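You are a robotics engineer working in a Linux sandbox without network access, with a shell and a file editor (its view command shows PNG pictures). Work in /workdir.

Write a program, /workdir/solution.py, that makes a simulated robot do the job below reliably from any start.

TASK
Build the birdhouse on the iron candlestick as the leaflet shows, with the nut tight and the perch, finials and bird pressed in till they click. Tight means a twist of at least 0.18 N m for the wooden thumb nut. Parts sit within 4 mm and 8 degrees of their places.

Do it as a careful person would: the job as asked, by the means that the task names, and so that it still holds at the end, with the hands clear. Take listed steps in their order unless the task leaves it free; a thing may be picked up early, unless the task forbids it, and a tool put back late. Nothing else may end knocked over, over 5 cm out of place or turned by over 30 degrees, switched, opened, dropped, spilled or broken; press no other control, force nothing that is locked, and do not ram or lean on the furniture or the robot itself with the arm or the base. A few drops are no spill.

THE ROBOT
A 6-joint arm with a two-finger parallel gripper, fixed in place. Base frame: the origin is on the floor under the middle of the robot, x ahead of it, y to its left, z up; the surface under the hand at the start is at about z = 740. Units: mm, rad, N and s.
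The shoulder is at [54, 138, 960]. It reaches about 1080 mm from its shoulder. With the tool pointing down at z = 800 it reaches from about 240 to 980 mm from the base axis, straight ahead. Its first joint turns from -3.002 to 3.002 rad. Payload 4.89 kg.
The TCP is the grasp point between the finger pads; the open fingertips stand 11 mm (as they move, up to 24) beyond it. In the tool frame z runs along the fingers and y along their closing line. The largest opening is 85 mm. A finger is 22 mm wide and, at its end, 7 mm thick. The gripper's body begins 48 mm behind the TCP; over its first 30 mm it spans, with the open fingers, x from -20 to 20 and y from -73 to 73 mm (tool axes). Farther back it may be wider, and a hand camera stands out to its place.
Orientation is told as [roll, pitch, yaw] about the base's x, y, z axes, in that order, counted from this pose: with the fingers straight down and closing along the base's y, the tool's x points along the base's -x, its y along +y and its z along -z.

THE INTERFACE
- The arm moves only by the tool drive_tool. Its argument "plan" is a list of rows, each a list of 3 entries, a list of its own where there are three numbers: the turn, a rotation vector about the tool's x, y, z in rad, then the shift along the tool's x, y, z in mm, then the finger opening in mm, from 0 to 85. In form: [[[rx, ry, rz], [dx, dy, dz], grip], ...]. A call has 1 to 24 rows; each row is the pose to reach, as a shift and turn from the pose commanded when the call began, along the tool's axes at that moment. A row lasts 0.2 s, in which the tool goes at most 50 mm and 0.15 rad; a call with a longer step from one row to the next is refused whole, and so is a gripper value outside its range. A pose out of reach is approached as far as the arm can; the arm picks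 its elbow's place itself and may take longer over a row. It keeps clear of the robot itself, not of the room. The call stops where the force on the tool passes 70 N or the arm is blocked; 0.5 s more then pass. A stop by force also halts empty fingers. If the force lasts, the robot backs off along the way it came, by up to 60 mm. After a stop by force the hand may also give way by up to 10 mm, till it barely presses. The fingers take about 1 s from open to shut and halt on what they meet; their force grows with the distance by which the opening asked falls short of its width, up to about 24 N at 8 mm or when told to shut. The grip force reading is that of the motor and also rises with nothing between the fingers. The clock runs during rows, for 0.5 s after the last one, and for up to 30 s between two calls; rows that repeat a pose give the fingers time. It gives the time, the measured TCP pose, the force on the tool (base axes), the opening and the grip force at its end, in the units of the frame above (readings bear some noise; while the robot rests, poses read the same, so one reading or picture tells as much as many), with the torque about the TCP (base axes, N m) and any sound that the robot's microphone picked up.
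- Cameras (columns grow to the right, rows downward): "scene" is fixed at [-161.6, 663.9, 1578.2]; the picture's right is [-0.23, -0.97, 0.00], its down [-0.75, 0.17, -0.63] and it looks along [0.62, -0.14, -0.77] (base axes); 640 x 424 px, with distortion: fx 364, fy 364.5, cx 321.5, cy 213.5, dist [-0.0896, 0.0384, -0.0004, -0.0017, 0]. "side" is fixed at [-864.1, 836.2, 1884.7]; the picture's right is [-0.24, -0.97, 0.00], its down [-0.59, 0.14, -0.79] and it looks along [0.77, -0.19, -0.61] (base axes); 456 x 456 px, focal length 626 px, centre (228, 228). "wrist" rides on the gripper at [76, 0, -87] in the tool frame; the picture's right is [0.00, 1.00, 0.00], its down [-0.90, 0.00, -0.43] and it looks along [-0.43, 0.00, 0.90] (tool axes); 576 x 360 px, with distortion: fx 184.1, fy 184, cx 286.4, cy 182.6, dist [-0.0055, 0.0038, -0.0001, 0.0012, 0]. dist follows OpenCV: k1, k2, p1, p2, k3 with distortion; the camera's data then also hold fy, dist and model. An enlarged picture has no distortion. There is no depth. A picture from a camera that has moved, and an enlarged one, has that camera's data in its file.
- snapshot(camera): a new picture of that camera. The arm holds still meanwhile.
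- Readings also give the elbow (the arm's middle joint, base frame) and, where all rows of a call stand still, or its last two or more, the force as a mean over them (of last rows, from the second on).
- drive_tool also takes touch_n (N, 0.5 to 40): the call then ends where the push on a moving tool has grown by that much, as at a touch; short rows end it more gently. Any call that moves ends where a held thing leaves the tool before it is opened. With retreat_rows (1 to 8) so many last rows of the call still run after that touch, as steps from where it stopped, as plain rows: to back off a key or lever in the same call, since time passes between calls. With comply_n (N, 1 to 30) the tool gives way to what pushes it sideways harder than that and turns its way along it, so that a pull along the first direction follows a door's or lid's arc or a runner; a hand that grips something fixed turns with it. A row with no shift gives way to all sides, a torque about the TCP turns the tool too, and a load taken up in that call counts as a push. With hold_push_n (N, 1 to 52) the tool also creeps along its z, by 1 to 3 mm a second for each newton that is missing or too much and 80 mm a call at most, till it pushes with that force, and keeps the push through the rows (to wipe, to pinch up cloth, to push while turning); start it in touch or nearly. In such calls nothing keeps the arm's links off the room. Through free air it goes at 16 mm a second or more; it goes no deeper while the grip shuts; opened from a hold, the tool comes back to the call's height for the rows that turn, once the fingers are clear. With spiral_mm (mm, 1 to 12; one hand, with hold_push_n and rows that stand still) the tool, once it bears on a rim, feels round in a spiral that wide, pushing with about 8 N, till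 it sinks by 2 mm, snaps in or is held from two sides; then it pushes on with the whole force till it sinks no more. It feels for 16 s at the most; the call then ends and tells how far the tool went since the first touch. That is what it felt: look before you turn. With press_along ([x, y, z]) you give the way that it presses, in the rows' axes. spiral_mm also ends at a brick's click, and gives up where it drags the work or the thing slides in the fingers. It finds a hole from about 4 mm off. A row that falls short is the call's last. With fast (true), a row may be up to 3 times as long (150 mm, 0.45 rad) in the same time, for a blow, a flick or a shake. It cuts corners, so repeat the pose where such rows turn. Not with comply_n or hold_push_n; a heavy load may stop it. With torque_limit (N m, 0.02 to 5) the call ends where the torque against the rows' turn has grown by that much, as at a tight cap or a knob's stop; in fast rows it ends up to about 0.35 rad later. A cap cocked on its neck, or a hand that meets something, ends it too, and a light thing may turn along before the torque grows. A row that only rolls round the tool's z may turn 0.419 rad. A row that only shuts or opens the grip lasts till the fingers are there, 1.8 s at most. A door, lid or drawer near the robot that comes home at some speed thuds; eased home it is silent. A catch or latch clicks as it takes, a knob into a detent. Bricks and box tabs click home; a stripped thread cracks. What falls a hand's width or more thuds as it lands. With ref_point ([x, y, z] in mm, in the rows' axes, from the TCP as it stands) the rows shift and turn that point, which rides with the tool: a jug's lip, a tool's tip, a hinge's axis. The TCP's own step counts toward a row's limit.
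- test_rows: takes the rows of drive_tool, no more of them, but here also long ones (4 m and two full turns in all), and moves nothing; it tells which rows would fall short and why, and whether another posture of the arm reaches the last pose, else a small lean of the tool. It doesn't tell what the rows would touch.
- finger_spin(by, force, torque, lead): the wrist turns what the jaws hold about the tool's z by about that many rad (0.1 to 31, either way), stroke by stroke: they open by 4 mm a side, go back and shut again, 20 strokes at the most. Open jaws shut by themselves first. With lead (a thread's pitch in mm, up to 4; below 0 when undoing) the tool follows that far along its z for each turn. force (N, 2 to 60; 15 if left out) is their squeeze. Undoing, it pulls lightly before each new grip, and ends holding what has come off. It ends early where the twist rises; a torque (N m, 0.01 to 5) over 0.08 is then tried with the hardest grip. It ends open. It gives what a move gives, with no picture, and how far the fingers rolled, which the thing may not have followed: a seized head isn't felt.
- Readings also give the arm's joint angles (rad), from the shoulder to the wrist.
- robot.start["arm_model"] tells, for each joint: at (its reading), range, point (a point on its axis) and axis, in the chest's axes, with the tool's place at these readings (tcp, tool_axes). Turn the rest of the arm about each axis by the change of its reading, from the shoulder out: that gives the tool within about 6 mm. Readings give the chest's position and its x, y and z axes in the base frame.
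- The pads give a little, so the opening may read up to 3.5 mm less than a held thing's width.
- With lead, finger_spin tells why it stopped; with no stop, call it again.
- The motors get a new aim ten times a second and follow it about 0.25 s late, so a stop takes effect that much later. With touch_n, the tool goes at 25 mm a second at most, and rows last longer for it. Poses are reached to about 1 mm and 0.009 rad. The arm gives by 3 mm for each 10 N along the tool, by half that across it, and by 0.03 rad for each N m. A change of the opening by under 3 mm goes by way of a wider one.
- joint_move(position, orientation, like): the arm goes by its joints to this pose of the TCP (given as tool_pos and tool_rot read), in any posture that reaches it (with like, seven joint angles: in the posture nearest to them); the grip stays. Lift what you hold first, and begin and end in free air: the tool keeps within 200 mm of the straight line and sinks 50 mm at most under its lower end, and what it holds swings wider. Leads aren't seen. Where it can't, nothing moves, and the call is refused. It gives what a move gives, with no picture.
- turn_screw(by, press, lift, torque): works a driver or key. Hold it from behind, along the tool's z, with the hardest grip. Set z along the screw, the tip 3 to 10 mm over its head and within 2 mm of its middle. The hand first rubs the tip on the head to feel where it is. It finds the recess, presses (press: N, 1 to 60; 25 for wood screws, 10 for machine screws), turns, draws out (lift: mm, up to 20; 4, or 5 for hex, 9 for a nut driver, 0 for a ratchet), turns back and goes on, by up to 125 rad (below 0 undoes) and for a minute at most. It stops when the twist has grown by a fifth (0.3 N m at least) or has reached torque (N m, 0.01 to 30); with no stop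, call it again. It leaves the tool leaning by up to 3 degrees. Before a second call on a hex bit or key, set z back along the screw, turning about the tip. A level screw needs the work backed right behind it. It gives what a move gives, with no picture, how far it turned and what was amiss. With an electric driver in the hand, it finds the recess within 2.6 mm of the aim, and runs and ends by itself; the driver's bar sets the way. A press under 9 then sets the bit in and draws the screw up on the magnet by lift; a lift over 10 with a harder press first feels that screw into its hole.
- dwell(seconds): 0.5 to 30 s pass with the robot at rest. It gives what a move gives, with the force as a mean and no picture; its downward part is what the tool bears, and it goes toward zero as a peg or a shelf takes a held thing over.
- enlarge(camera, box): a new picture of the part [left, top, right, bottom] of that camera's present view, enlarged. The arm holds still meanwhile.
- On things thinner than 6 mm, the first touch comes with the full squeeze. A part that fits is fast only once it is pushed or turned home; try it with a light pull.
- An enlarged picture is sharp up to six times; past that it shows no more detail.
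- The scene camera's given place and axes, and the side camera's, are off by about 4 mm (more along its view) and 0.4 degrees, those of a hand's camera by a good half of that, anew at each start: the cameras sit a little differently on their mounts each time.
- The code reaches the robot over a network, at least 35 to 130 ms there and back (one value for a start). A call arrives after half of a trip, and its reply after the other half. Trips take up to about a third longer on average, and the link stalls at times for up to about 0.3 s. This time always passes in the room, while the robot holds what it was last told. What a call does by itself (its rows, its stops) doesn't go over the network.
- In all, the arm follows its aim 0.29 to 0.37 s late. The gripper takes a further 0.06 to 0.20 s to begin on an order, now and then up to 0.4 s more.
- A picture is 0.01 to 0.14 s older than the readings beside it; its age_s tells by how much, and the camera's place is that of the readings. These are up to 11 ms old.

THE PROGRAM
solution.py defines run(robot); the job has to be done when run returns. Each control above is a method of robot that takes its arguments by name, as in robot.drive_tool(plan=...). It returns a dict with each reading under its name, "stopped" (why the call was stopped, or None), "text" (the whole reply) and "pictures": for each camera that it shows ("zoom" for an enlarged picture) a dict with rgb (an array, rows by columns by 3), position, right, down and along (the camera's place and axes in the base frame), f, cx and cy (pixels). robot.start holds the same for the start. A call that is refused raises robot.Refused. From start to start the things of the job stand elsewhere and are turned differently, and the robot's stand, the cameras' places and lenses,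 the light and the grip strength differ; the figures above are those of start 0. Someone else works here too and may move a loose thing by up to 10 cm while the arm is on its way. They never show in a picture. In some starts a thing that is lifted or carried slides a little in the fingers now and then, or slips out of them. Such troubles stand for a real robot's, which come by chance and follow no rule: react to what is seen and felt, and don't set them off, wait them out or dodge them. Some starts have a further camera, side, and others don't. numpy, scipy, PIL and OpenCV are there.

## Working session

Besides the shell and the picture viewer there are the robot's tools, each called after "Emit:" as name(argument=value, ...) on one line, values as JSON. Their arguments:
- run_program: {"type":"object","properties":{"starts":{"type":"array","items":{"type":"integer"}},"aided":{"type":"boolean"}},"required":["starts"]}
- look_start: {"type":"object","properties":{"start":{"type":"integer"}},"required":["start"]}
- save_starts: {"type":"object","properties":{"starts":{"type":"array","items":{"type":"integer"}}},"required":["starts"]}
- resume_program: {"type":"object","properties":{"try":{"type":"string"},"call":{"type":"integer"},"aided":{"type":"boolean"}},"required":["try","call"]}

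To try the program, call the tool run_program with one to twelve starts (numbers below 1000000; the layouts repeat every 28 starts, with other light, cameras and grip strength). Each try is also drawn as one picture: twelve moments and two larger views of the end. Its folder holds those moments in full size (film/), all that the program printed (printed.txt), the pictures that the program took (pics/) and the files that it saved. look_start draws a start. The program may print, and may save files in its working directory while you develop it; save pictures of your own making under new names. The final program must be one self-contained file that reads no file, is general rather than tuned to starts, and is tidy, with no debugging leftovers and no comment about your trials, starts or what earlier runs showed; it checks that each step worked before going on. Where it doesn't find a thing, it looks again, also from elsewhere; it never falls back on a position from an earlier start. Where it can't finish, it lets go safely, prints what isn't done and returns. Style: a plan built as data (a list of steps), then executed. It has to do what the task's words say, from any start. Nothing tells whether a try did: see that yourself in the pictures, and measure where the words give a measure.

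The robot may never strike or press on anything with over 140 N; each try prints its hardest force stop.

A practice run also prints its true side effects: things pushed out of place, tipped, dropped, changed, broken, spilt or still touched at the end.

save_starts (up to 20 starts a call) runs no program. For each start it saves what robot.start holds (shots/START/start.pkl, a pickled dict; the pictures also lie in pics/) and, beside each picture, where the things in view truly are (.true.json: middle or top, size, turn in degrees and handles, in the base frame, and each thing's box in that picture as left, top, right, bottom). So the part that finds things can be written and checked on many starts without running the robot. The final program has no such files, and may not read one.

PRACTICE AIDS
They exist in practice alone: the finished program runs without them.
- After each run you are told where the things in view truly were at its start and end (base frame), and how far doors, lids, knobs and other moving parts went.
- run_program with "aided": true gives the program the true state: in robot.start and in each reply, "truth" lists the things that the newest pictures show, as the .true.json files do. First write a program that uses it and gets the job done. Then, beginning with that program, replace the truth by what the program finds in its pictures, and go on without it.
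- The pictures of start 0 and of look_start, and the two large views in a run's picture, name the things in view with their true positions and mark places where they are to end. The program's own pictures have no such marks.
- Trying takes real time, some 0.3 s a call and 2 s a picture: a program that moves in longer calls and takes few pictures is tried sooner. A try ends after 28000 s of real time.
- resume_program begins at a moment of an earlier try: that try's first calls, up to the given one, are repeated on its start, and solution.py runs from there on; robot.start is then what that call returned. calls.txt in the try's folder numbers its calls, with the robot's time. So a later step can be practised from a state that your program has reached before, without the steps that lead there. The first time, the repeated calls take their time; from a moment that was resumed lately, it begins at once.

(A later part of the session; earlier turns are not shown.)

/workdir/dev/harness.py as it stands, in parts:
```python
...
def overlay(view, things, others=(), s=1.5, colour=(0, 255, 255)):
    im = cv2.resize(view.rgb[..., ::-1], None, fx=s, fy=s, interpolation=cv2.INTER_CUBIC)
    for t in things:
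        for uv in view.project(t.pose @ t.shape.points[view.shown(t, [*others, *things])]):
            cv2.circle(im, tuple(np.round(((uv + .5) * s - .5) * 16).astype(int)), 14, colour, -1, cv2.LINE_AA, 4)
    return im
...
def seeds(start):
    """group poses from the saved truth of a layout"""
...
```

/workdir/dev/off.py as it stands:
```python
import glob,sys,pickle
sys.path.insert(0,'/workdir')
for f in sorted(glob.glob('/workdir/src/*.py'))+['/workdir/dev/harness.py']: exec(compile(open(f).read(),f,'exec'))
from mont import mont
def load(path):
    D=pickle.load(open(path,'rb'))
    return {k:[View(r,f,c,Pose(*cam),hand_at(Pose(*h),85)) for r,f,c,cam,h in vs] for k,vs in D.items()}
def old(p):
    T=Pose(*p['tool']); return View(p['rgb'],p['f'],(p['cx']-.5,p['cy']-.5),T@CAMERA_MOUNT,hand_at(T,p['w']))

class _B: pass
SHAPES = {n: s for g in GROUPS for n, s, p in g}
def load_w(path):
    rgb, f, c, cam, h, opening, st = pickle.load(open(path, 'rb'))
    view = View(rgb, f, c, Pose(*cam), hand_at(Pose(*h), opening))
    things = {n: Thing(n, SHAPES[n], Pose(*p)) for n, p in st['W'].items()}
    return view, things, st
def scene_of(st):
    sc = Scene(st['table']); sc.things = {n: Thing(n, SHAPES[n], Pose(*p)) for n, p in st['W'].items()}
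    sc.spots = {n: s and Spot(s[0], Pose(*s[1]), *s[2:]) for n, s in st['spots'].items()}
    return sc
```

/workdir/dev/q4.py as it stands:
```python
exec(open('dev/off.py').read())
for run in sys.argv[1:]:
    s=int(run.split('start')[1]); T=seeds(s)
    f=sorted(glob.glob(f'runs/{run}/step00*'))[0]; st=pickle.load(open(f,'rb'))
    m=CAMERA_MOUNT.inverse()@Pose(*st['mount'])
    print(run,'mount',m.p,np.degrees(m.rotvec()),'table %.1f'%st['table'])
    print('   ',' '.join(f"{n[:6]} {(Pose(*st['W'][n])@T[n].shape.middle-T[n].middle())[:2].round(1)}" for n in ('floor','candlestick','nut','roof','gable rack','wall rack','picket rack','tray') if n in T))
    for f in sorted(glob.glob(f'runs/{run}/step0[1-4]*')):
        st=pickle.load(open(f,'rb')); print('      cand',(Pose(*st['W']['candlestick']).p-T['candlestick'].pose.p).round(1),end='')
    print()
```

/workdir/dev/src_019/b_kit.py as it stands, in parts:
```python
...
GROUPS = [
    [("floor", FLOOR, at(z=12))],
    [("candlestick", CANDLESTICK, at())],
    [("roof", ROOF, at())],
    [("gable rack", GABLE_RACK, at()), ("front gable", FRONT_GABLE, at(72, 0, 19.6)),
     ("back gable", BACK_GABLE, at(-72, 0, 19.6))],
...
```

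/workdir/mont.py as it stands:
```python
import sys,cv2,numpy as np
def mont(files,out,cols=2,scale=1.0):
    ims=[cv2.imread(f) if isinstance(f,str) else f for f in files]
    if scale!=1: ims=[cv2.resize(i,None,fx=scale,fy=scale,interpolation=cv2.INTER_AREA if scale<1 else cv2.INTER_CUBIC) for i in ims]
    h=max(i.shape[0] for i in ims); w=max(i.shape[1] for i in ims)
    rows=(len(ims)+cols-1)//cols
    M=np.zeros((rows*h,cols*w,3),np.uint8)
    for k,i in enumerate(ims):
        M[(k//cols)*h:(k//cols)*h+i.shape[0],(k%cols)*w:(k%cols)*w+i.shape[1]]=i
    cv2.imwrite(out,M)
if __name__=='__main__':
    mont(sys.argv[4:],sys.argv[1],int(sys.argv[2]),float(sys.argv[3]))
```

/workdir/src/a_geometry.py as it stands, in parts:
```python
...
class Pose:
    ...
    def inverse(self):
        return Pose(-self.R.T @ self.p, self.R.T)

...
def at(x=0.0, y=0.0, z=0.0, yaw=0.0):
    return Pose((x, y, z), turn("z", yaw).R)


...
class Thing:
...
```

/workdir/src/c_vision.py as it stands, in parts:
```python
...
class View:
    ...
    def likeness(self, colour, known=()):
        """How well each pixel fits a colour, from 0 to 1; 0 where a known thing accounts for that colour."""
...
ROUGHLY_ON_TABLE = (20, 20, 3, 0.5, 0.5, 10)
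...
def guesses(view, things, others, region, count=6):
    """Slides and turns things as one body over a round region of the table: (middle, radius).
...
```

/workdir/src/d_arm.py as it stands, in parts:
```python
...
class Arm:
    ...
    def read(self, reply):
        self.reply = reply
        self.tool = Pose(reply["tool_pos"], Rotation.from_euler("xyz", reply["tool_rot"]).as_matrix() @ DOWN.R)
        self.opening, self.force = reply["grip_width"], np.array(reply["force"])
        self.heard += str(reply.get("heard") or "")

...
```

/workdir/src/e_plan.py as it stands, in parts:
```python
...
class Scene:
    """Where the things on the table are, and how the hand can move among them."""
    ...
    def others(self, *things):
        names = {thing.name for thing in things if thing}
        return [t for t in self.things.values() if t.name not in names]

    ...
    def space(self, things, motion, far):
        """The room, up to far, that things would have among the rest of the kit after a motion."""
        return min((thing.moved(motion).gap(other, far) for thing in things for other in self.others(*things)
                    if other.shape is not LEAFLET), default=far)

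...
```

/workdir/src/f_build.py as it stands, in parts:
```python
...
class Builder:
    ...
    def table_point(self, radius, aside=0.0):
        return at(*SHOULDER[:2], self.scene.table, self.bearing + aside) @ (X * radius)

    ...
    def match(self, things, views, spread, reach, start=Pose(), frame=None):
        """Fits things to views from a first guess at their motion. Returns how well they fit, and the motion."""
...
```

Emit:
run_program(starts=[3,7,5,6])

```text
start 3: the program ran to its end; ended at 361 s after 233 calls; force stops 0; side effects: none; picture: runs/022_start3/film.png
truly, at the start (base frame, mm): iron candlestick middle [470.0, 623.0, 787.0], turned -134.0 degrees; birdhouse floor middle [241.0, 640.0, 753.0], turned -53.0 degrees; plain back gable middle [366.0, 923.0, 815.0], turned -20.0 degrees; front gable middle [501.0, 874.0, 816.0], turned -20.0 degrees; side wall middle [652.0, 560.0, 784.0], turned -54.0 degrees; side wall middle [715.0, 472.0, 784.0], turned -54.0 degrees; birdhouse roof middle [522.0, 390.0, 786.0], turned -154.0 degrees; fence picket middle [585.0, 260.0, 773.0], turned -40.0 degrees; fence picket middle [617.0, 298.0, 773.0], turned -40.0 degrees; fence picket middle [649.0, 337.0, 773.0], turned -40.0 degrees; fence picket middle [622.0, 229.0, 773.0], turned -40.0 degrees; fence picket middle [654.0, 268.0, 773.0], turned -40.0 degrees; fence picket middle [686.0, 306.0, 773.0], turned -40.0 degrees; wooden thumb nut middle [354.0, 421.0, 749.0], turned -8.0 degrees; pine perch middle [166.0, 844.0, 777.0], turned -38.0 degrees; ridge finial middle [214.0, 907.0, 774.0], turned -38.0 degrees
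truly, at the end (base frame, mm): iron candlestick middle [470.0, 623.0, 787.0], turned -134.0 degrees; birdhouse floor middle [241.0, 639.0, 753.0], turned -53.0 degrees; plain back gable middle [268.0, 778.0, 756.0], turned -169.0 degrees; front gable middle [501.0, 874.0, 816.0], turned -20.0 degrees; side wall middle [652.0, 560.0, 784.0], turned -54.0 degrees; side wall middle [715.0, 473.0, 784.0], turned -54.0 degrees; birdhouse roof middle [522.0, 390.0, 786.0], turned -154.0 degrees; fence picket middle [585.0, 259.0, 773.0], turned -39.0 degrees; fence picket middle [617.0, 298.0, 773.0], turned -39.0 degrees; fence picket middle [649.0, 336.0, 773.0], turned -42.0 degrees; fence picket middle [622.0, 229.0, 773.0], turned -39.0 degrees; fence picket middle [654.0, 267.0, 773.0], turned -39.0 degrees; fence picket middle [690.0, 301.0, 774.0], turned -39.0 degrees; wooden thumb nut middle [353.0, 422.0, 749.0], turned -9.0 degrees; pine perch middle [174.0, 835.0, 768.0], turned -115.0 degrees; ridge finial middle [213.0, 908.0, 774.0], turned -38.0 degrees
#39 examine Trouble the picket 1 cannot be made out in the fingers
#64 travel Trouble the perch slipped out
#90 examine Trouble the wall 1 cannot be made out in the fingers
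#112 pick Trouble the finial 1 could not be grasped
#135 examine Trouble the picket 4 cannot be made out in the fingers
#160 examine Trouble the bird cannot be made out in the fingers
#217 examine Trouble the nut cannot be made out in the fingers
calls 233 real 411

start 7: the program ran to its end; ended at 70 s after 44 calls; force stops 0; side effects: none; picture: runs/022_start7/film.png
truly, at the start (base frame, mm): iron candlestick middle [433.0, 551.0, 787.0], turned 19.0 degrees; birdhouse floor middle [366.0, 749.0, 753.0], turned -137.0 degrees; plain back gable middle [365.0, 983.0, 815.0], turned -36.0 degrees; front gable middle [482.0, 898.0, 816.0], turned -36.0 degrees; side wall middle [708.0, 622.0, 784.0], turned -45.0 degrees; side wall middle [784.0, 545.0, 784.0], turned -45.0 degrees; birdhouse roof middle [627.0, 495.0, 786.0], turned -128.0 degrees; fence picket middle [672.0, 344.0, 773.0], turned -36.0 degrees; fence picket middle [702.0, 384.0, 773.0], turned -36.0 degrees; fence picket middle [731.0, 424.0, 773.0], turned -36.0 degrees; fence picket middle [711.0, 315.0, 773.0], turned -36.0 degrees; fence picket middle [740.0, 356.0, 773.0], turned -36.0 degrees; fence picket middle [770.0, 396.0, 773.0], turned -36.0 degrees; wooden thumb nut middle [166.0, 748.0, 749.0], turned -42.0 degrees; pine perch middle [206.0, 839.0, 777.0], turned -32.0 degrees; ridge finial middle [247.0, 907.0, 774.0], turned -32.0 degrees
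truly, at the end (base frame, mm): iron candlestick middle [433.0, 551.0, 787.0], turned 19.0 degrees; birdhouse floor middle [366.0, 749.0, 753.0], turned -137.0 degrees; plain back gable middle [365.0, 983.0, 815.0], turned -36.0 degrees; front gable middle [482.0, 898.0, 816.0], turned -36.0 degrees; side wall middle [708.0, 622.0, 784.0], turned -45.0 degrees; side wall middle [784.0, 545.0, 784.0], turned -45.0 degrees; birdhouse roof middle [627.0, 495.0, 786.0], turned -128.0 degrees; fence picket middle [672.0, 344.0, 773.0], turned -36.0 degrees; fence picket middle [702.0, 384.0, 773.0], turned -36.0 degrees; fence picket middle [731.0, 424.0, 773.0], turned -36.0 degrees; fence picket middle [711.0, 315.0, 773.0], turned -36.0 degrees; fence picket middle [740.0, 356.0, 773.0], turned -36.0 degrees; fence picket middle [770.0, 396.0, 773.0], turned -36.0 degrees; wooden thumb nut middle [166.0, 748.0, 749.0], turned -42.0 degrees; pine perch middle [206.0, 839.0, 777.0], turned -32.0 degrees; ridge finial middle [247.0, 907.0, 774.0], turned -32.0 degrees
Traceback (most recent call last):
  File "solution.py", line 1674, in run
    try: experiment(Spy(robot))
         ~~~~~~~~~~^^^^^^^^^^^^
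  File "solution.py", line 1690, in experiment
    b.pick(part, move)
    ~~~~~~^^^^^^^^^^^^
  File "solution.py", line 1607, in g
    c = before(self, *a, **k) if before else None
        ~~~~~~^^^^^^^^^^^^^^^
  File "solution.py", line 1645, in _pb
    z, y = (part.pose @ move.stance.same @ move.grasp.tool).R[:, 2], (part.pose @ move.stance.same @ move.grasp.tool).R[:, 1]
                        ^^^^^^^^^^^
AttributeError: 'NoneType' object has no attribute 'stance'

calls 44 real 128

start 5: the program ran to its end; ended at 510 s after 362 calls; force stops 0; side effects: house picket on the floor; picture: runs/022_start5/film.png
truly, at the start (base frame, mm): iron candlestick middle [475.0, 669.0, 787.0], turned -45.0 degrees; birdhouse floor middle [321.0, 766.0, 753.0], turned -140.0 degrees; plain back gable middle [368.0, 934.0, 815.0], turned -44.0 degrees; front gable middle [471.0, 833.0, 816.0], turned -44.0 degrees; side wall middle [648.0, 687.0, 784.0], turned -39.0 degrees; side wall middle [733.0, 620.0, 784.0], turned -39.0 degrees; birdhouse roof middle [582.0, 520.0, 786.0], turned 133.0 degrees; fence picket middle [602.0, 354.0, 773.0], turned -54.0 degrees; fence picket middle [643.0, 384.0, 773.0], turned -54.0 degrees; fence picket middle [683.0, 413.0, 773.0], turned -54.0 degrees; fence picket middle [631.0, 315.0, 773.0], turned -54.0 degrees; fence picket middle [671.0, 345.0, 773.0], turned -54.0 degrees; fence picket middle [711.0, 375.0, 773.0], turned -54.0 degrees; wooden thumb nut middle [184.0, 709.0, 749.0], turned 51.0 degrees; pine perch middle [108.0, 875.0, 777.0], turned -76.0 degrees; ridge finial middle [185.0, 895.0, 774.0], turned -76.0 degrees
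truly, at the end (base frame, mm): iron candlestick middle [475.0, 669.0, 787.0], turned -45.0 degrees; birdhouse floor middle [321.0, 766.0, 753.0], turned -140.0 degrees; plain back gable middle [313.0, 724.0, 818.0], turned -164.0 degrees; front gable middle [471.0, 833.0, 816.0], turned -44.0 degrees; side wall middle [648.0, 689.0, 784.0], turned 141.0 degrees; side wall middle [733.0, 620.0, 784.0], turned -39.0 degrees; birdhouse roof middle [582.0, 520.0, 786.0], turned 133.0 degrees; fence picket middle [602.0, 364.0, 774.0], turned -51.0 degrees; fence picket middle [642.0, 385.0, 773.0], turned -55.0 degrees; fence picket middle [683.0, 414.0, 773.0], turned -55.0 degrees; fence picket middle [347.0, -59.0, 3.0], turned -103.0 degrees; fence picket middle [670.0, 346.0, 773.0], turned -55.0 degrees; fence picket middle [711.0, 375.0, 773.0], turned -55.0 degrees; wooden thumb nut middle [127.0, 728.0, 749.0], turned 1.0 degrees; pine perch middle [109.0, 874.0, 777.0], turned -66.0 degrees; ridge finial middle [186.0, 894.0, 774.0], turned -77.0 degrees
calls 362 real 608

start 6: the program ran to its end; ended at 442 s after 306 calls; force stops 0; side effects: house perch on the floor; picture: runs/022_start6/film.png
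truly, at the start (base frame, mm): iron candlestick middle [577.0, 507.0, 787.0], turned -166.0 degrees; birdhouse floor middle [396.0, 608.0, 753.0], turned -52.0 degrees; plain back gable middle [595.0, 832.0, 815.0], turned -20.0 degrees; front gable middle [731.0, 783.0, 816.0], turned -20.0 degrees; side wall middle [779.0, 542.0, 784.0], turned -50.0 degrees; side wall middle [849.0, 460.0, 784.0], turned -50.0 degrees; birdhouse roof middle [714.0, 387.0, 786.0], turned 52.0 degrees; fence picket middle [744.0, 226.0, 773.0], turned -37.0 degrees; fence picket middle [774.0, 266.0, 773.0], turned -37.0 degrees; fence picket middle [804.0, 306.0, 773.0], turned -37.0 degrees; fence picket middle [783.0, 197.0, 773.0], turned -37.0 degrees; fence picket middle [813.0, 237.0, 773.0], turned -37.0 degrees; fence picket middle [843.0, 277.0, 773.0], turned -37.0 degrees; wooden thumb nut middle [645.0, 298.0, 749.0], turned -145.0 degrees; pine perch middle [328.0, 788.0, 777.0], turned -38.0 degrees; ridge finial middle [378.0, 850.0, 774.0], turned -38.0 degrees
truly, at the end (base frame, mm): iron candlestick middle [640.0, 562.0, 787.0], turned -165.0 degrees; birdhouse floor middle [396.0, 608.0, 753.0], turned -52.0 degrees; plain back gable middle [513.0, 638.0, 812.0], turned 28.0 degrees; front gable middle [718.0, 752.0, 816.0], turned -17.0 degrees; side wall middle [777.0, 540.0, 785.0], turned -50.0 degrees; side wall middle [849.0, 460.0, 784.0], turned -50.0 degrees; birdhouse roof middle [714.0, 387.0, 786.0], turned 52.0 degrees; fence picket middle [745.0, 225.0, 773.0], turned -37.0 degrees; fence picket middle [774.0, 266.0, 773.0], turned -37.0 degrees; fence picket middle [804.0, 306.0, 773.0], turned -37.0 degrees; fence picket middle [783.0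, 197.0, 773.0], turned -39.0 degrees; fence picket middle [813.0, 237.0, 773.0], turned -37.0 degrees; fence picket middle [843.0, 277.0, 773.0], turned -37.0 degrees; wooden thumb nut middle [645.0, 298.0, 749.0], turned -148.0 degrees; pine perch middle [505.0, 1020.0, 7.0], turned 130.0 degrees; ridge finial middle [379.0, 850.0, 774.0], turned -39.0 degrees
#38 examine Trouble the picket 1 cannot be made out in the fingers
#112 examine Trouble the wall 1 cannot be made out in the fingers
#168 examine Trouble the picket 4 cannot be made out in the fingers
#291 examine Trouble the nut cannot be made out in the fingers
calls 306 real 519
```

```bash
cd /workdir; for s in 3 5 6 7; do echo "== $s"; grep -vE "^    #|v0 |locate .* ok|pick .* ok|refine|lined" runs/022_start$s/log.txt | cut -c1-130; done
```

```text
== 3
  mount 0.5 2.8 -1.6 / -0.1 -0.0 -0.2 table 740.0 fixed -0.5 0.4 -2.1 / 0.1 0.3 -0.1
PICK picket 1 -> picket rack cost 0.9 off 0 lean -0 w6 play 0 real 96
  !! examine Trouble the picket 1 cannot be made out in the fingers
DROP picket 1 z 30
SCANS picket 1 45 49 53
PICK perch -> tray cost 1.3 off 30 lean 0 w16 play 0 real 141
  !! travel Trouble the perch slipped out
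DROP perch z 52
SCANS perch 70 74 78
PICK wall 1 -> wall rack cost 0.9 off 0 lean 0 w6 play 0 real 178
  !! examine Trouble the wall 1 cannot be made out in the fingers
DROP wall 1 z 31
SCANS wall 1 96 100 104
PICK finial 1 -> tray cost 0.1 off 0 lean -0 w17 play 0 real 213
  !! pick Trouble the finial 1 could not be grasped
DROP finial 1 z 11
SCANS finial 1 117 121 125
PICK picket 4 -> picket rack cost 0.9 off 0 lean -0 w6 play 0 real 243
  !! examine Trouble the picket 4 cannot be made out in the fingers
DROP picket 4 z 28
SCANS picket 4 141 145 149
PICK bird -> tray cost 0.1 off 0 lean 0 w23 play 0 real 283
  !! examine Trouble the bird cannot be made out in the fingers
DROP bird z 35
SCANS bird 166 170 174
DRAW gable rack
  drawn 0.0 0.0 0.0 / 0.0 0.0 0.0
PICK back gable -> gable rack cost 6.1 off 15 lean 15 w13 play 0 real 320
  v15 examine back gable ok 0.75 | -0.3 2.2 0.8 / 1.2 -0.0 0.2
  snug 0.81 of 0.00
DROP back gable z 106
SCANS back gable 200 204 207
PICK nut -> None cost 2.0 off 0 lean -0 w34 play 0 real 378
  !! examine Trouble the nut cannot be made out in the fingers
DROP nut z 12
SCANS nut 223 227 231
== 5
  mount 0.5 1.2 -3.2 / 0.4 -0.1 0.0 table 740.2 fixed 14.5 -1.5 9.4 / -0.1 -0.8 -0.2
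PICK picket 1 -> picket rack cost 0.9 off 0 lean 0 w6 play 0 real 94
  v4 examine picket 1 ok 0.57 0.66 0.57 0.49 0.49 | 4.7 0.0 0.9 / 0.0 -5.4 -0.1
  snug 0.69 of 0.00
  snug 0.75 of 0.69
  left 1.6 -0.1 1.2 / 0.1 0.2 -0.2
DROP picket 1 z 42
SCANS picket 1 80 84 88
PICK perch -> tray cost 1.2 off 30 lean 0 w16 play 0 real 197
  v10 examine perch ok 0.56 0.69 0.44 0.38 0.38 | -0.2 0.3 1.2 / 0.1 0.4 0.3
  snug 0.99 of 0.69
  snug 0.95 of 0.99
  left 0.4 -0.6 3.6 / -0.1 -0.2 0.3
DROP perch z 56
SCANS perch 127 131 134
PICK wall 1 -> wall rack cost 1.0 off 0 lean -0 w6 play 0 real 271
  v15 examine wall 1 ok 0.65 0.65 0.33 0.31 0.31 | 0.3 1.3 -0.1 / 1.1 0.5 -0.1
  snug 0.62 of 0.99
  snug 0.73 of 0.62
  left 0.3 -0.4 -0.1 / -0.1 -0.0 0.2
DROP wall 1 z 44
SCANS wall 1 170 174 178
PICK finial 1 -> tray cost 0.1 off 0 lean -0 w17 play 0 real 345
  v21 examine finial 1 ok 0.73 | -0.4 0.1 0.2 / 0.4 0.9 0.1
  snug 0.80 of 0.62
DROP finial 1 z 170
SCANS finial 1 203 207 210
PICK picket 4 -> picket rack cost 0.9 off 0 lean 0 w6 play 0 real 388
  v25 examine picket 4 ok 0.50 0.75 0.64 0.56 0.49 | 3.1 -0.1 1.2 / -0.2 0.2 1.0
  snug 0.36 of 0.80
DROP picket 4 z 184
SCANS picket 4 235 239 242
PICK bird -> tray cost 0.2 off 0 lean -0 w23 play 0 real 432
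  v29 examine bird ok 0.80 | -0.2 -0.0 0.2 / -0.1 0.1 0.3
  snug 0.91 of 0.36
  snug 0.91 of 0.91
  left -0.2 -1.8 2.2 / 0.1 0.0 -0.1
DROP bird z 50
SCANS bird 288 292 296
PICK back gable -> gable rack cost 3.6 off 45 lean 0 w12 play 0 real 508
  v35 examine back gable ok 0.78 | 1.2 -1.1 0.9 / -0.8 -0.6 0.1
  snug 0.92 of 0.91
DROP back gable z 144
SCANS back gable 324 328 331
PICK nut -> None cost 2.0 off 0 lean 0 w34 play 0 real 569
  v39 examine nut ok 0.82 | 0.5 0.4 -0.5 / -0.9 1.6 -0.0
  snug 0.84 of 0.92
DROP nut z 90
SCANS nut 353 357 360
== 6
  mount 0.2 1.2 -3.6 / -0.1 0.1 -0.0 table 739.8 fixed -3.6 3.2 1.5 / 0.3 -0.0 -0.3
PICK picket 1 -> picket rack cost 0.8 off 0 lean 0 w6 play 0 real 96
  !! examine Trouble the picket 1 cannot be made out in the fingers
DROP picket 1 z 31
SCANS picket 1 44 48 52
PICK perch -> tray cost 1.2 off 30 lean -0 w16 play 0 real 140
  v6 examine perch ok 0.67 0.68 0.53 0.43 0.40 | 0.0 0.1 0.2 / 0.2 0.4 0.2
  snug 0.94 of 0.00
  snug 0.94 of 0.94
  left 0.5 0.3 3.3 / -0.1 -0.1 -0.0
DROP perch z 98
SCANS perch 95 99 102
PICK wall 1 -> wall rack cost 0.9 off 0 lean 0 w6 play 0 real 222
  !! examine Trouble the wall 1 cannot be made out in the fingers
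DROP wall 1 z 30
SCANS wall 1 118 122 126
PICK finial 1 -> tray cost 0.1 off 0 lean -0 w17 play 0 real 258
  v14 examine finial 1 ok 0.81 | 0.0 -0.2 0.2 / 0.0 0.0 0.0
  snug 0.84 of 0.94
DROP finial 1 z 111
SCANS finial 1 148 152 156
PICK picket 4 -> picket rack cost 0.8 off 0 lean 0 w6 play 0 real 302
  !! examine Trouble the picket 4 cannot be made out in the fingers
DROP picket 4 z 30
SCANS picket 4 174 178 182
PICK bird -> tray cost 0.1 off 0 lean -0 w23 play 0 real 341
  v20 examine bird ok 0.81 | -0.9 -0.1 0.4 / -0.1 0.7 -0.1
  snug 0.88 of 0.84
  snug 0.90 of 0.88
  left -0.9 -1.7 3.4 / 0.0 0.1 0.1
DROP bird z 64
SCANS bird 228 232 235
DRAW gable rack
  drawn -0.2 -36.1 0.6 / 0.1 0.0 3.5
PICK back gable -> gable rack cost 3.4 off 45 lean -0 w12 play 0 real 433
  v28 examine back gable ok 0.90 | -0.7 2.0 0.3 / 1.3 0.3 0.2
  snug 0.91 of 0.88
DROP back gable z 179
SCANS back gable 273 277 281
PICK nut -> None cost 2.0 off 0 lean 0 w34 play 0 real 484
  !! examine Trouble the nut cannot be made out in the fingers
DROP nut z 13
SCANS nut 297 301 304
== 7
  mount 1.0 1.1 -4.3 / -0.0 -0.2 0.1 table 740.4 fixed -1.5 0.1 4.3 / 0.3 0.2 0.1
```

```bash
cd /workdir; grep "v0 " runs/022_start7/log.txt | cut -c1-120; python3 dev/q4.py 022_start3 022_start5 022_start6 022_start7 | grep -v "^ *$"; python3 mont.py pics/m.png 4 0.45 runs/022_start5/v00[1-4]_exam* runs/022_start5/v009* runs/022_start5/v010* runs/022_start5/v01[45]* runs/022_start5/v02[0145]* runs/022_start5/v02[89]* runs/022_start5/v03[4589]* runs/022_start6/v00[56]*
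```

```text
  v0 search floor ok 0.65 0.39 | 381.0 733.0 -0.8 / -0.0 0.0 -136.6
  v0 search candlestick ok 0.55 0.55 0.55 0.55 | 434.5 553.0 -3.8 / 0.0 -0.0 -70.4
  v0 search roof ok 0.76 0.76 | 627.6 497.6 -3.2 / -0.2 0.1 -128.0
  v0 search gable rack ok 0.44 0.71 | 422.0 940.4 -2.2 / 0.5 -0.1 -35.9
  v0 search wall rack FAIL  | 0.0 0.0 0.0 / 0.0 0.0 0.0
  v0 search leaflet ok 0.45 | 831.3 609.3 -1.3 / -0.5 -0.5 -48.4
  v0 search picket rack FAIL  | 0.0 0.0 0.0 / 0.0 0.0 0.0
  v0 search tray ok 0.61 | 247.5 859.3 0.1 / 0.0 -0.1 -31.4
  v0 search nut ok 0.80 0.86 0.85 0.82 0.81 | 167.4 746.4 -0.5 / 0.0 0.0 75.5
  v0 search wall rack FAIL  | 0.0 0.0 0.0 / 0.0 0.0 0.0
  v0 search picket rack FAIL  | 0.0 0.0 0.0 / 0.0 0.0 0.0
  v0 search wall rack ok 0.73 0.48 | 746.9 585.9 -4.8 / 0.3 -0.1 -44.9
  v0 search picket rack ok 0.39 | 847.7 856.9 0.1 / 0.1 -0.0 -134.3
  v0 calibrate candlestick ok 0.54 | 2.1 -1.5 -0.1 / -0.0 -0.0 -0.0
  v0 calibrate roof ok 0.68 | 2.6 1.2 -0.1 / -0.0 -0.0 -0.2
  v0 calibrate gable rack ok 0.71 | 1.7 -1.3 -0.1 / 0.1 -0.0 -0.3
  v0 calibrate wall rack ok 0.72 | 2.0 -3.3 -0.1 / 0.0 0.0 -0.1
  v0 calibrate leaflet ok 0.50 | 6.1 -4.1 0.2 / -0.0 -0.1 1.5
  v0 calibrate picket rack ok 0.38 | -3.6 2.8 0.0 / 0.0 0.0 -0.5
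  v0 calibrate tray ok 0.55 | -0.4 0.7 0.0 / -0.0 -0.0 -0.0
  v0 calibrate nut ok 0.73 | 0.6 0.4 -0.0 / 0.0 -0.0 -0.1
022_start3 mount [ 0.52  2.76 -1.64] [-0.09 -0.01 -0.23] table 740.0
    floor [-0.1 -0.5] candle [-0.   0.5] nut [-0.2  0.1] roof [ 0.1 -0.5] gable  [-0.6  0.1] wall r [-0.1 -0.3] picket [ 0.1 -0.6] tray [-1.2  0.2]
022_start5 mount [ 0.48  1.16 -3.23] [ 0.35 -0.07  0.04] table 740.2
    floor [-0.1 -0.6] candle [3.6 2.6] nut [-0.  -1.6] roof [-1.2 -1.1] gable  [-0.5 -1.9] wall r [3.  1.3] picket [1.7 3.5] tray [0.9 6.6]
022_start6 mount [ 0.18  1.16 -3.57] [-0.1   0.08 -0.02] table 739.8
    floor [-0.1  0.1] candle [ 0.2 -0.3] nut [-0.7  0.1] roof [ 0. -0.] gable  [-0.9 -0.5] wall r [-0.9 -0.4] picket [-0.1 -0.3] tray [-0.7 -1. ]
022_start7 mount [ 0.95  1.11 -4.33] [-0.03 -0.18  0.07] table 740.4
    floor [-0.4 -0. ] candle [ 0.8 -0.4] nut [ 1.2 -1. ] roof [-0.1 -0.2] gable  [ 0.6 -0.2] wall r [-0.  -1.3] picket [131.2 487.7] tray [-0.  -0.1]
```

View /workdir/pics/m.png

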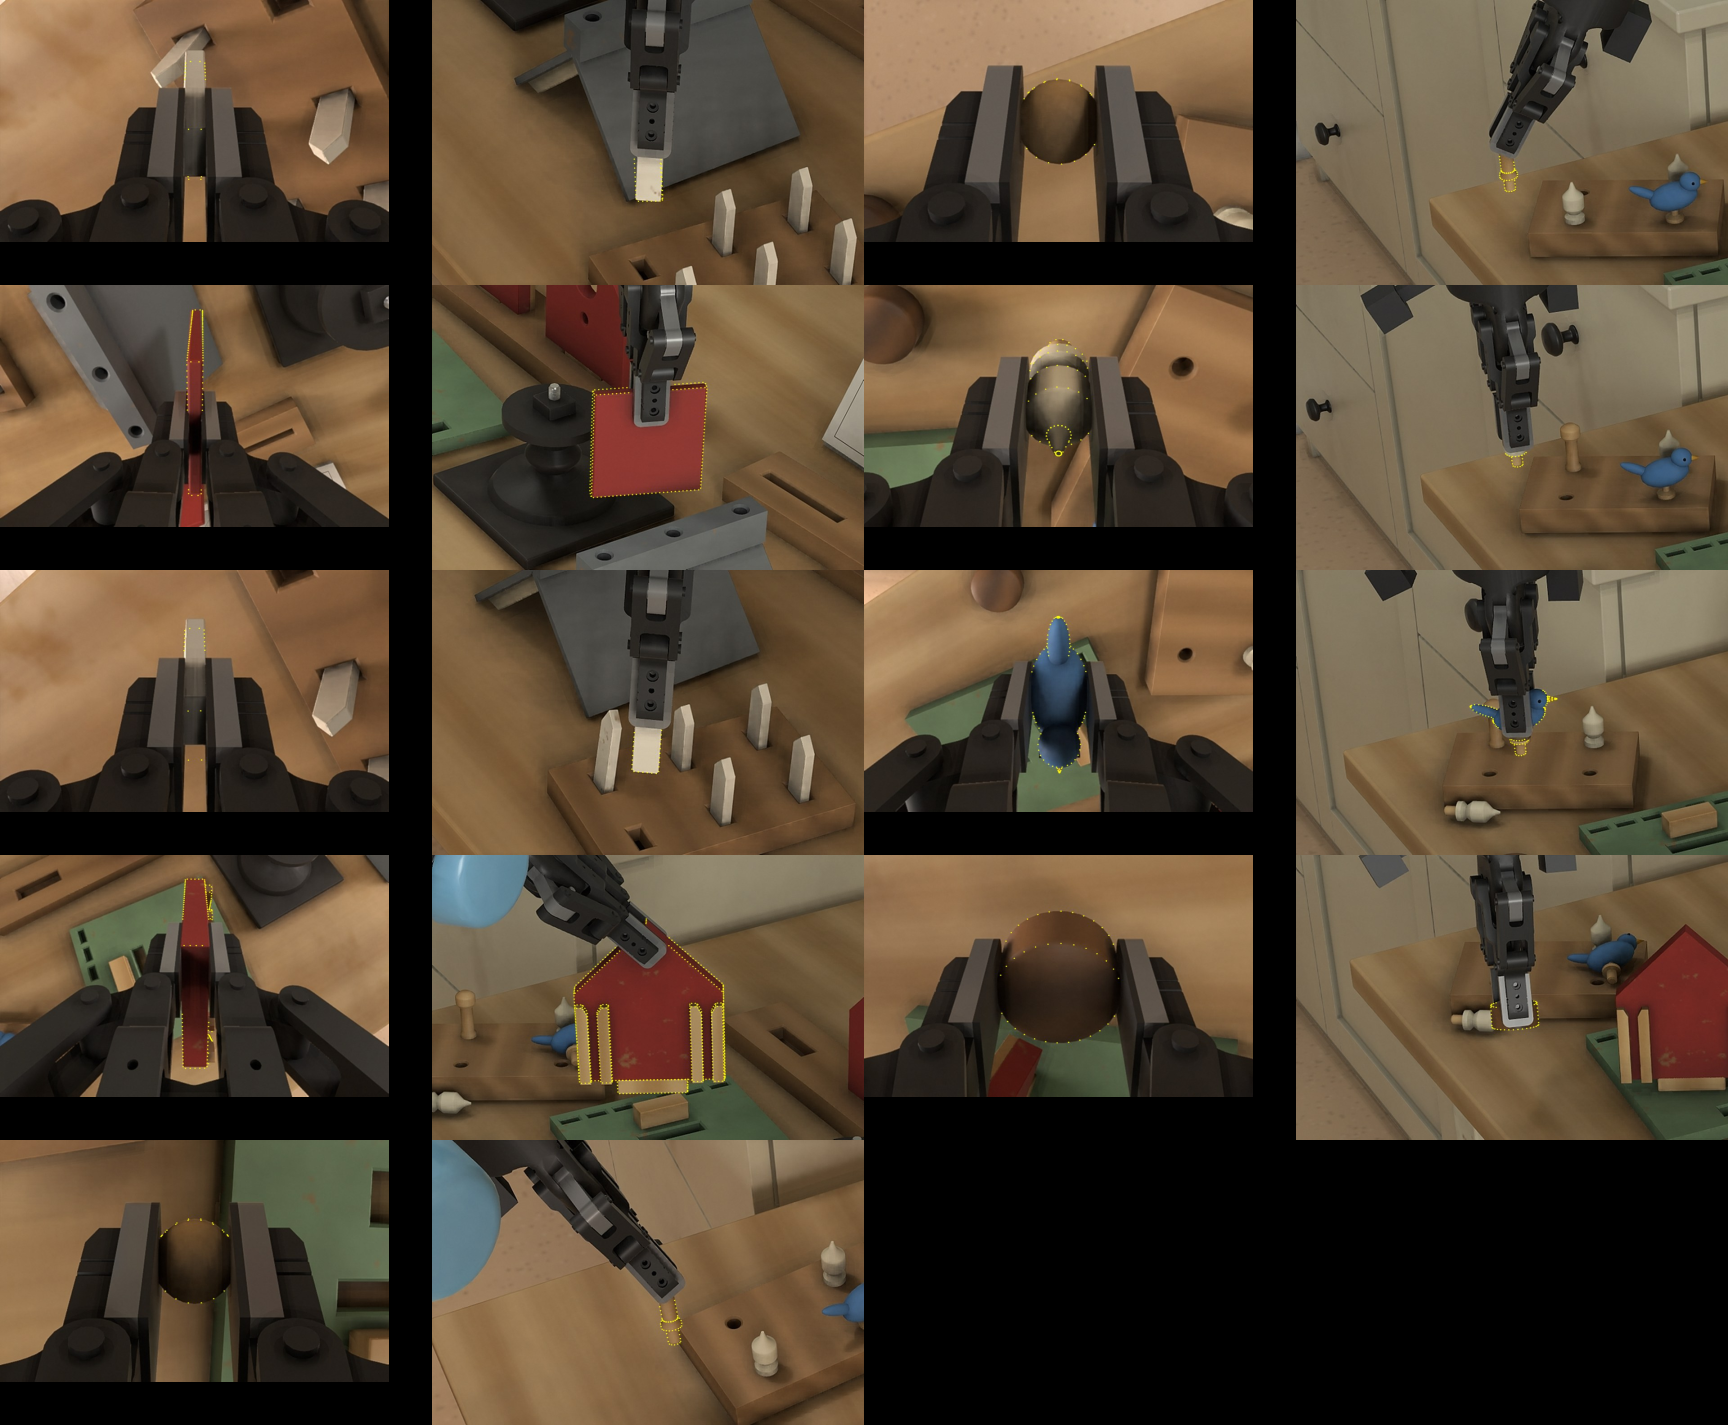

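```bash
cd /workdir; ls runs/022_start7/*.pkl | tr '\n' ' '; cat > dev/q7.py <<'EOF'
exec(open('dev/off.py').read())
view,_,st=load_w(sorted(glob.glob('runs/022_start7/w*.pkl'))[0])
_,T,_=load_w(sorted(glob.glob('runs/022_start7/w*.pkl'))[1])
b=Builder.__new__(Builder); b.scene=Scene(740.); b.scene.things=T; b.held=b.lost=None; b.bearing=st['bearing']
S=seeds(7)
for gi in (4,6):
    g=[Thing(n,s,at(z=740)@p) for n,s,p in GROUPS[gi]]
    true=S[g[0].name].pose@g[0].pose.inverse()
    sc,m=b.match(g,[view],ROUGHLY_ON_TABLE,5,true); print(g[0].name,'true',sc,b.scene.space(g,m,5))
    for m in guesses(view,g,b.scene.others(),(b.table_point(800),520)):
        sc,m2=b.match(g,[view],ROUGHLY_ON_TABLE,5,m); print('  ',m2@g[0].pose,'%.2f'%sc,b.scene.space(g,m2,5))
im=overlay(view,list(T.values()),s=1)
lk=(np.dstack([view.likeness(c,T.values()) for c in ('wood','white','red')])*255).astype(np.uint8)
cv2.imwrite('pics/m.png',cv2.resize(np.vstack([im[::-1,::-1],lk[::-1,::-1]]),None,fx=.7,fy=.7))
EOF
timeout 500 python3 -u dev/q7.py
```

```text
runs/022_start7/s0027.pkl runs/022_start7/step00_44.pkl runs/022_start7/w0009.pkl runs/022_start7/w0017.pkl runs/022_start7/w0026.pkl runs/022_start7/w0031.pkl runs/022_start7/w0035.pkl runs/022_start7/w0039.pkl runs/022_start7/w0043.pkl wall rack true 0.738526649002763 5
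picket rack true 0.7318685050568464 5
   <[ 930.9  1017.63  740.01] [  0.01   0.1  -40.42]> 0.30 5
   <[913.86 997.02 739.9 ] [ -0.01   0.04 -40.16]> 0.30 5
   <[ 939.76 1027.24  740.02] [  0.02   0.03 -41.06]> 0.25 5
   <[901.48 981.85 739.91] [  0.01  -0.01 -39.73]> 0.24 5
   <[893.24 970.02 739.85] [  0.02  -0.02 -38.62]> 0.25 5
   <[ 925.97 1005.28  739.94] [ -0.     0.16 -40.09]> 0.37 5
```

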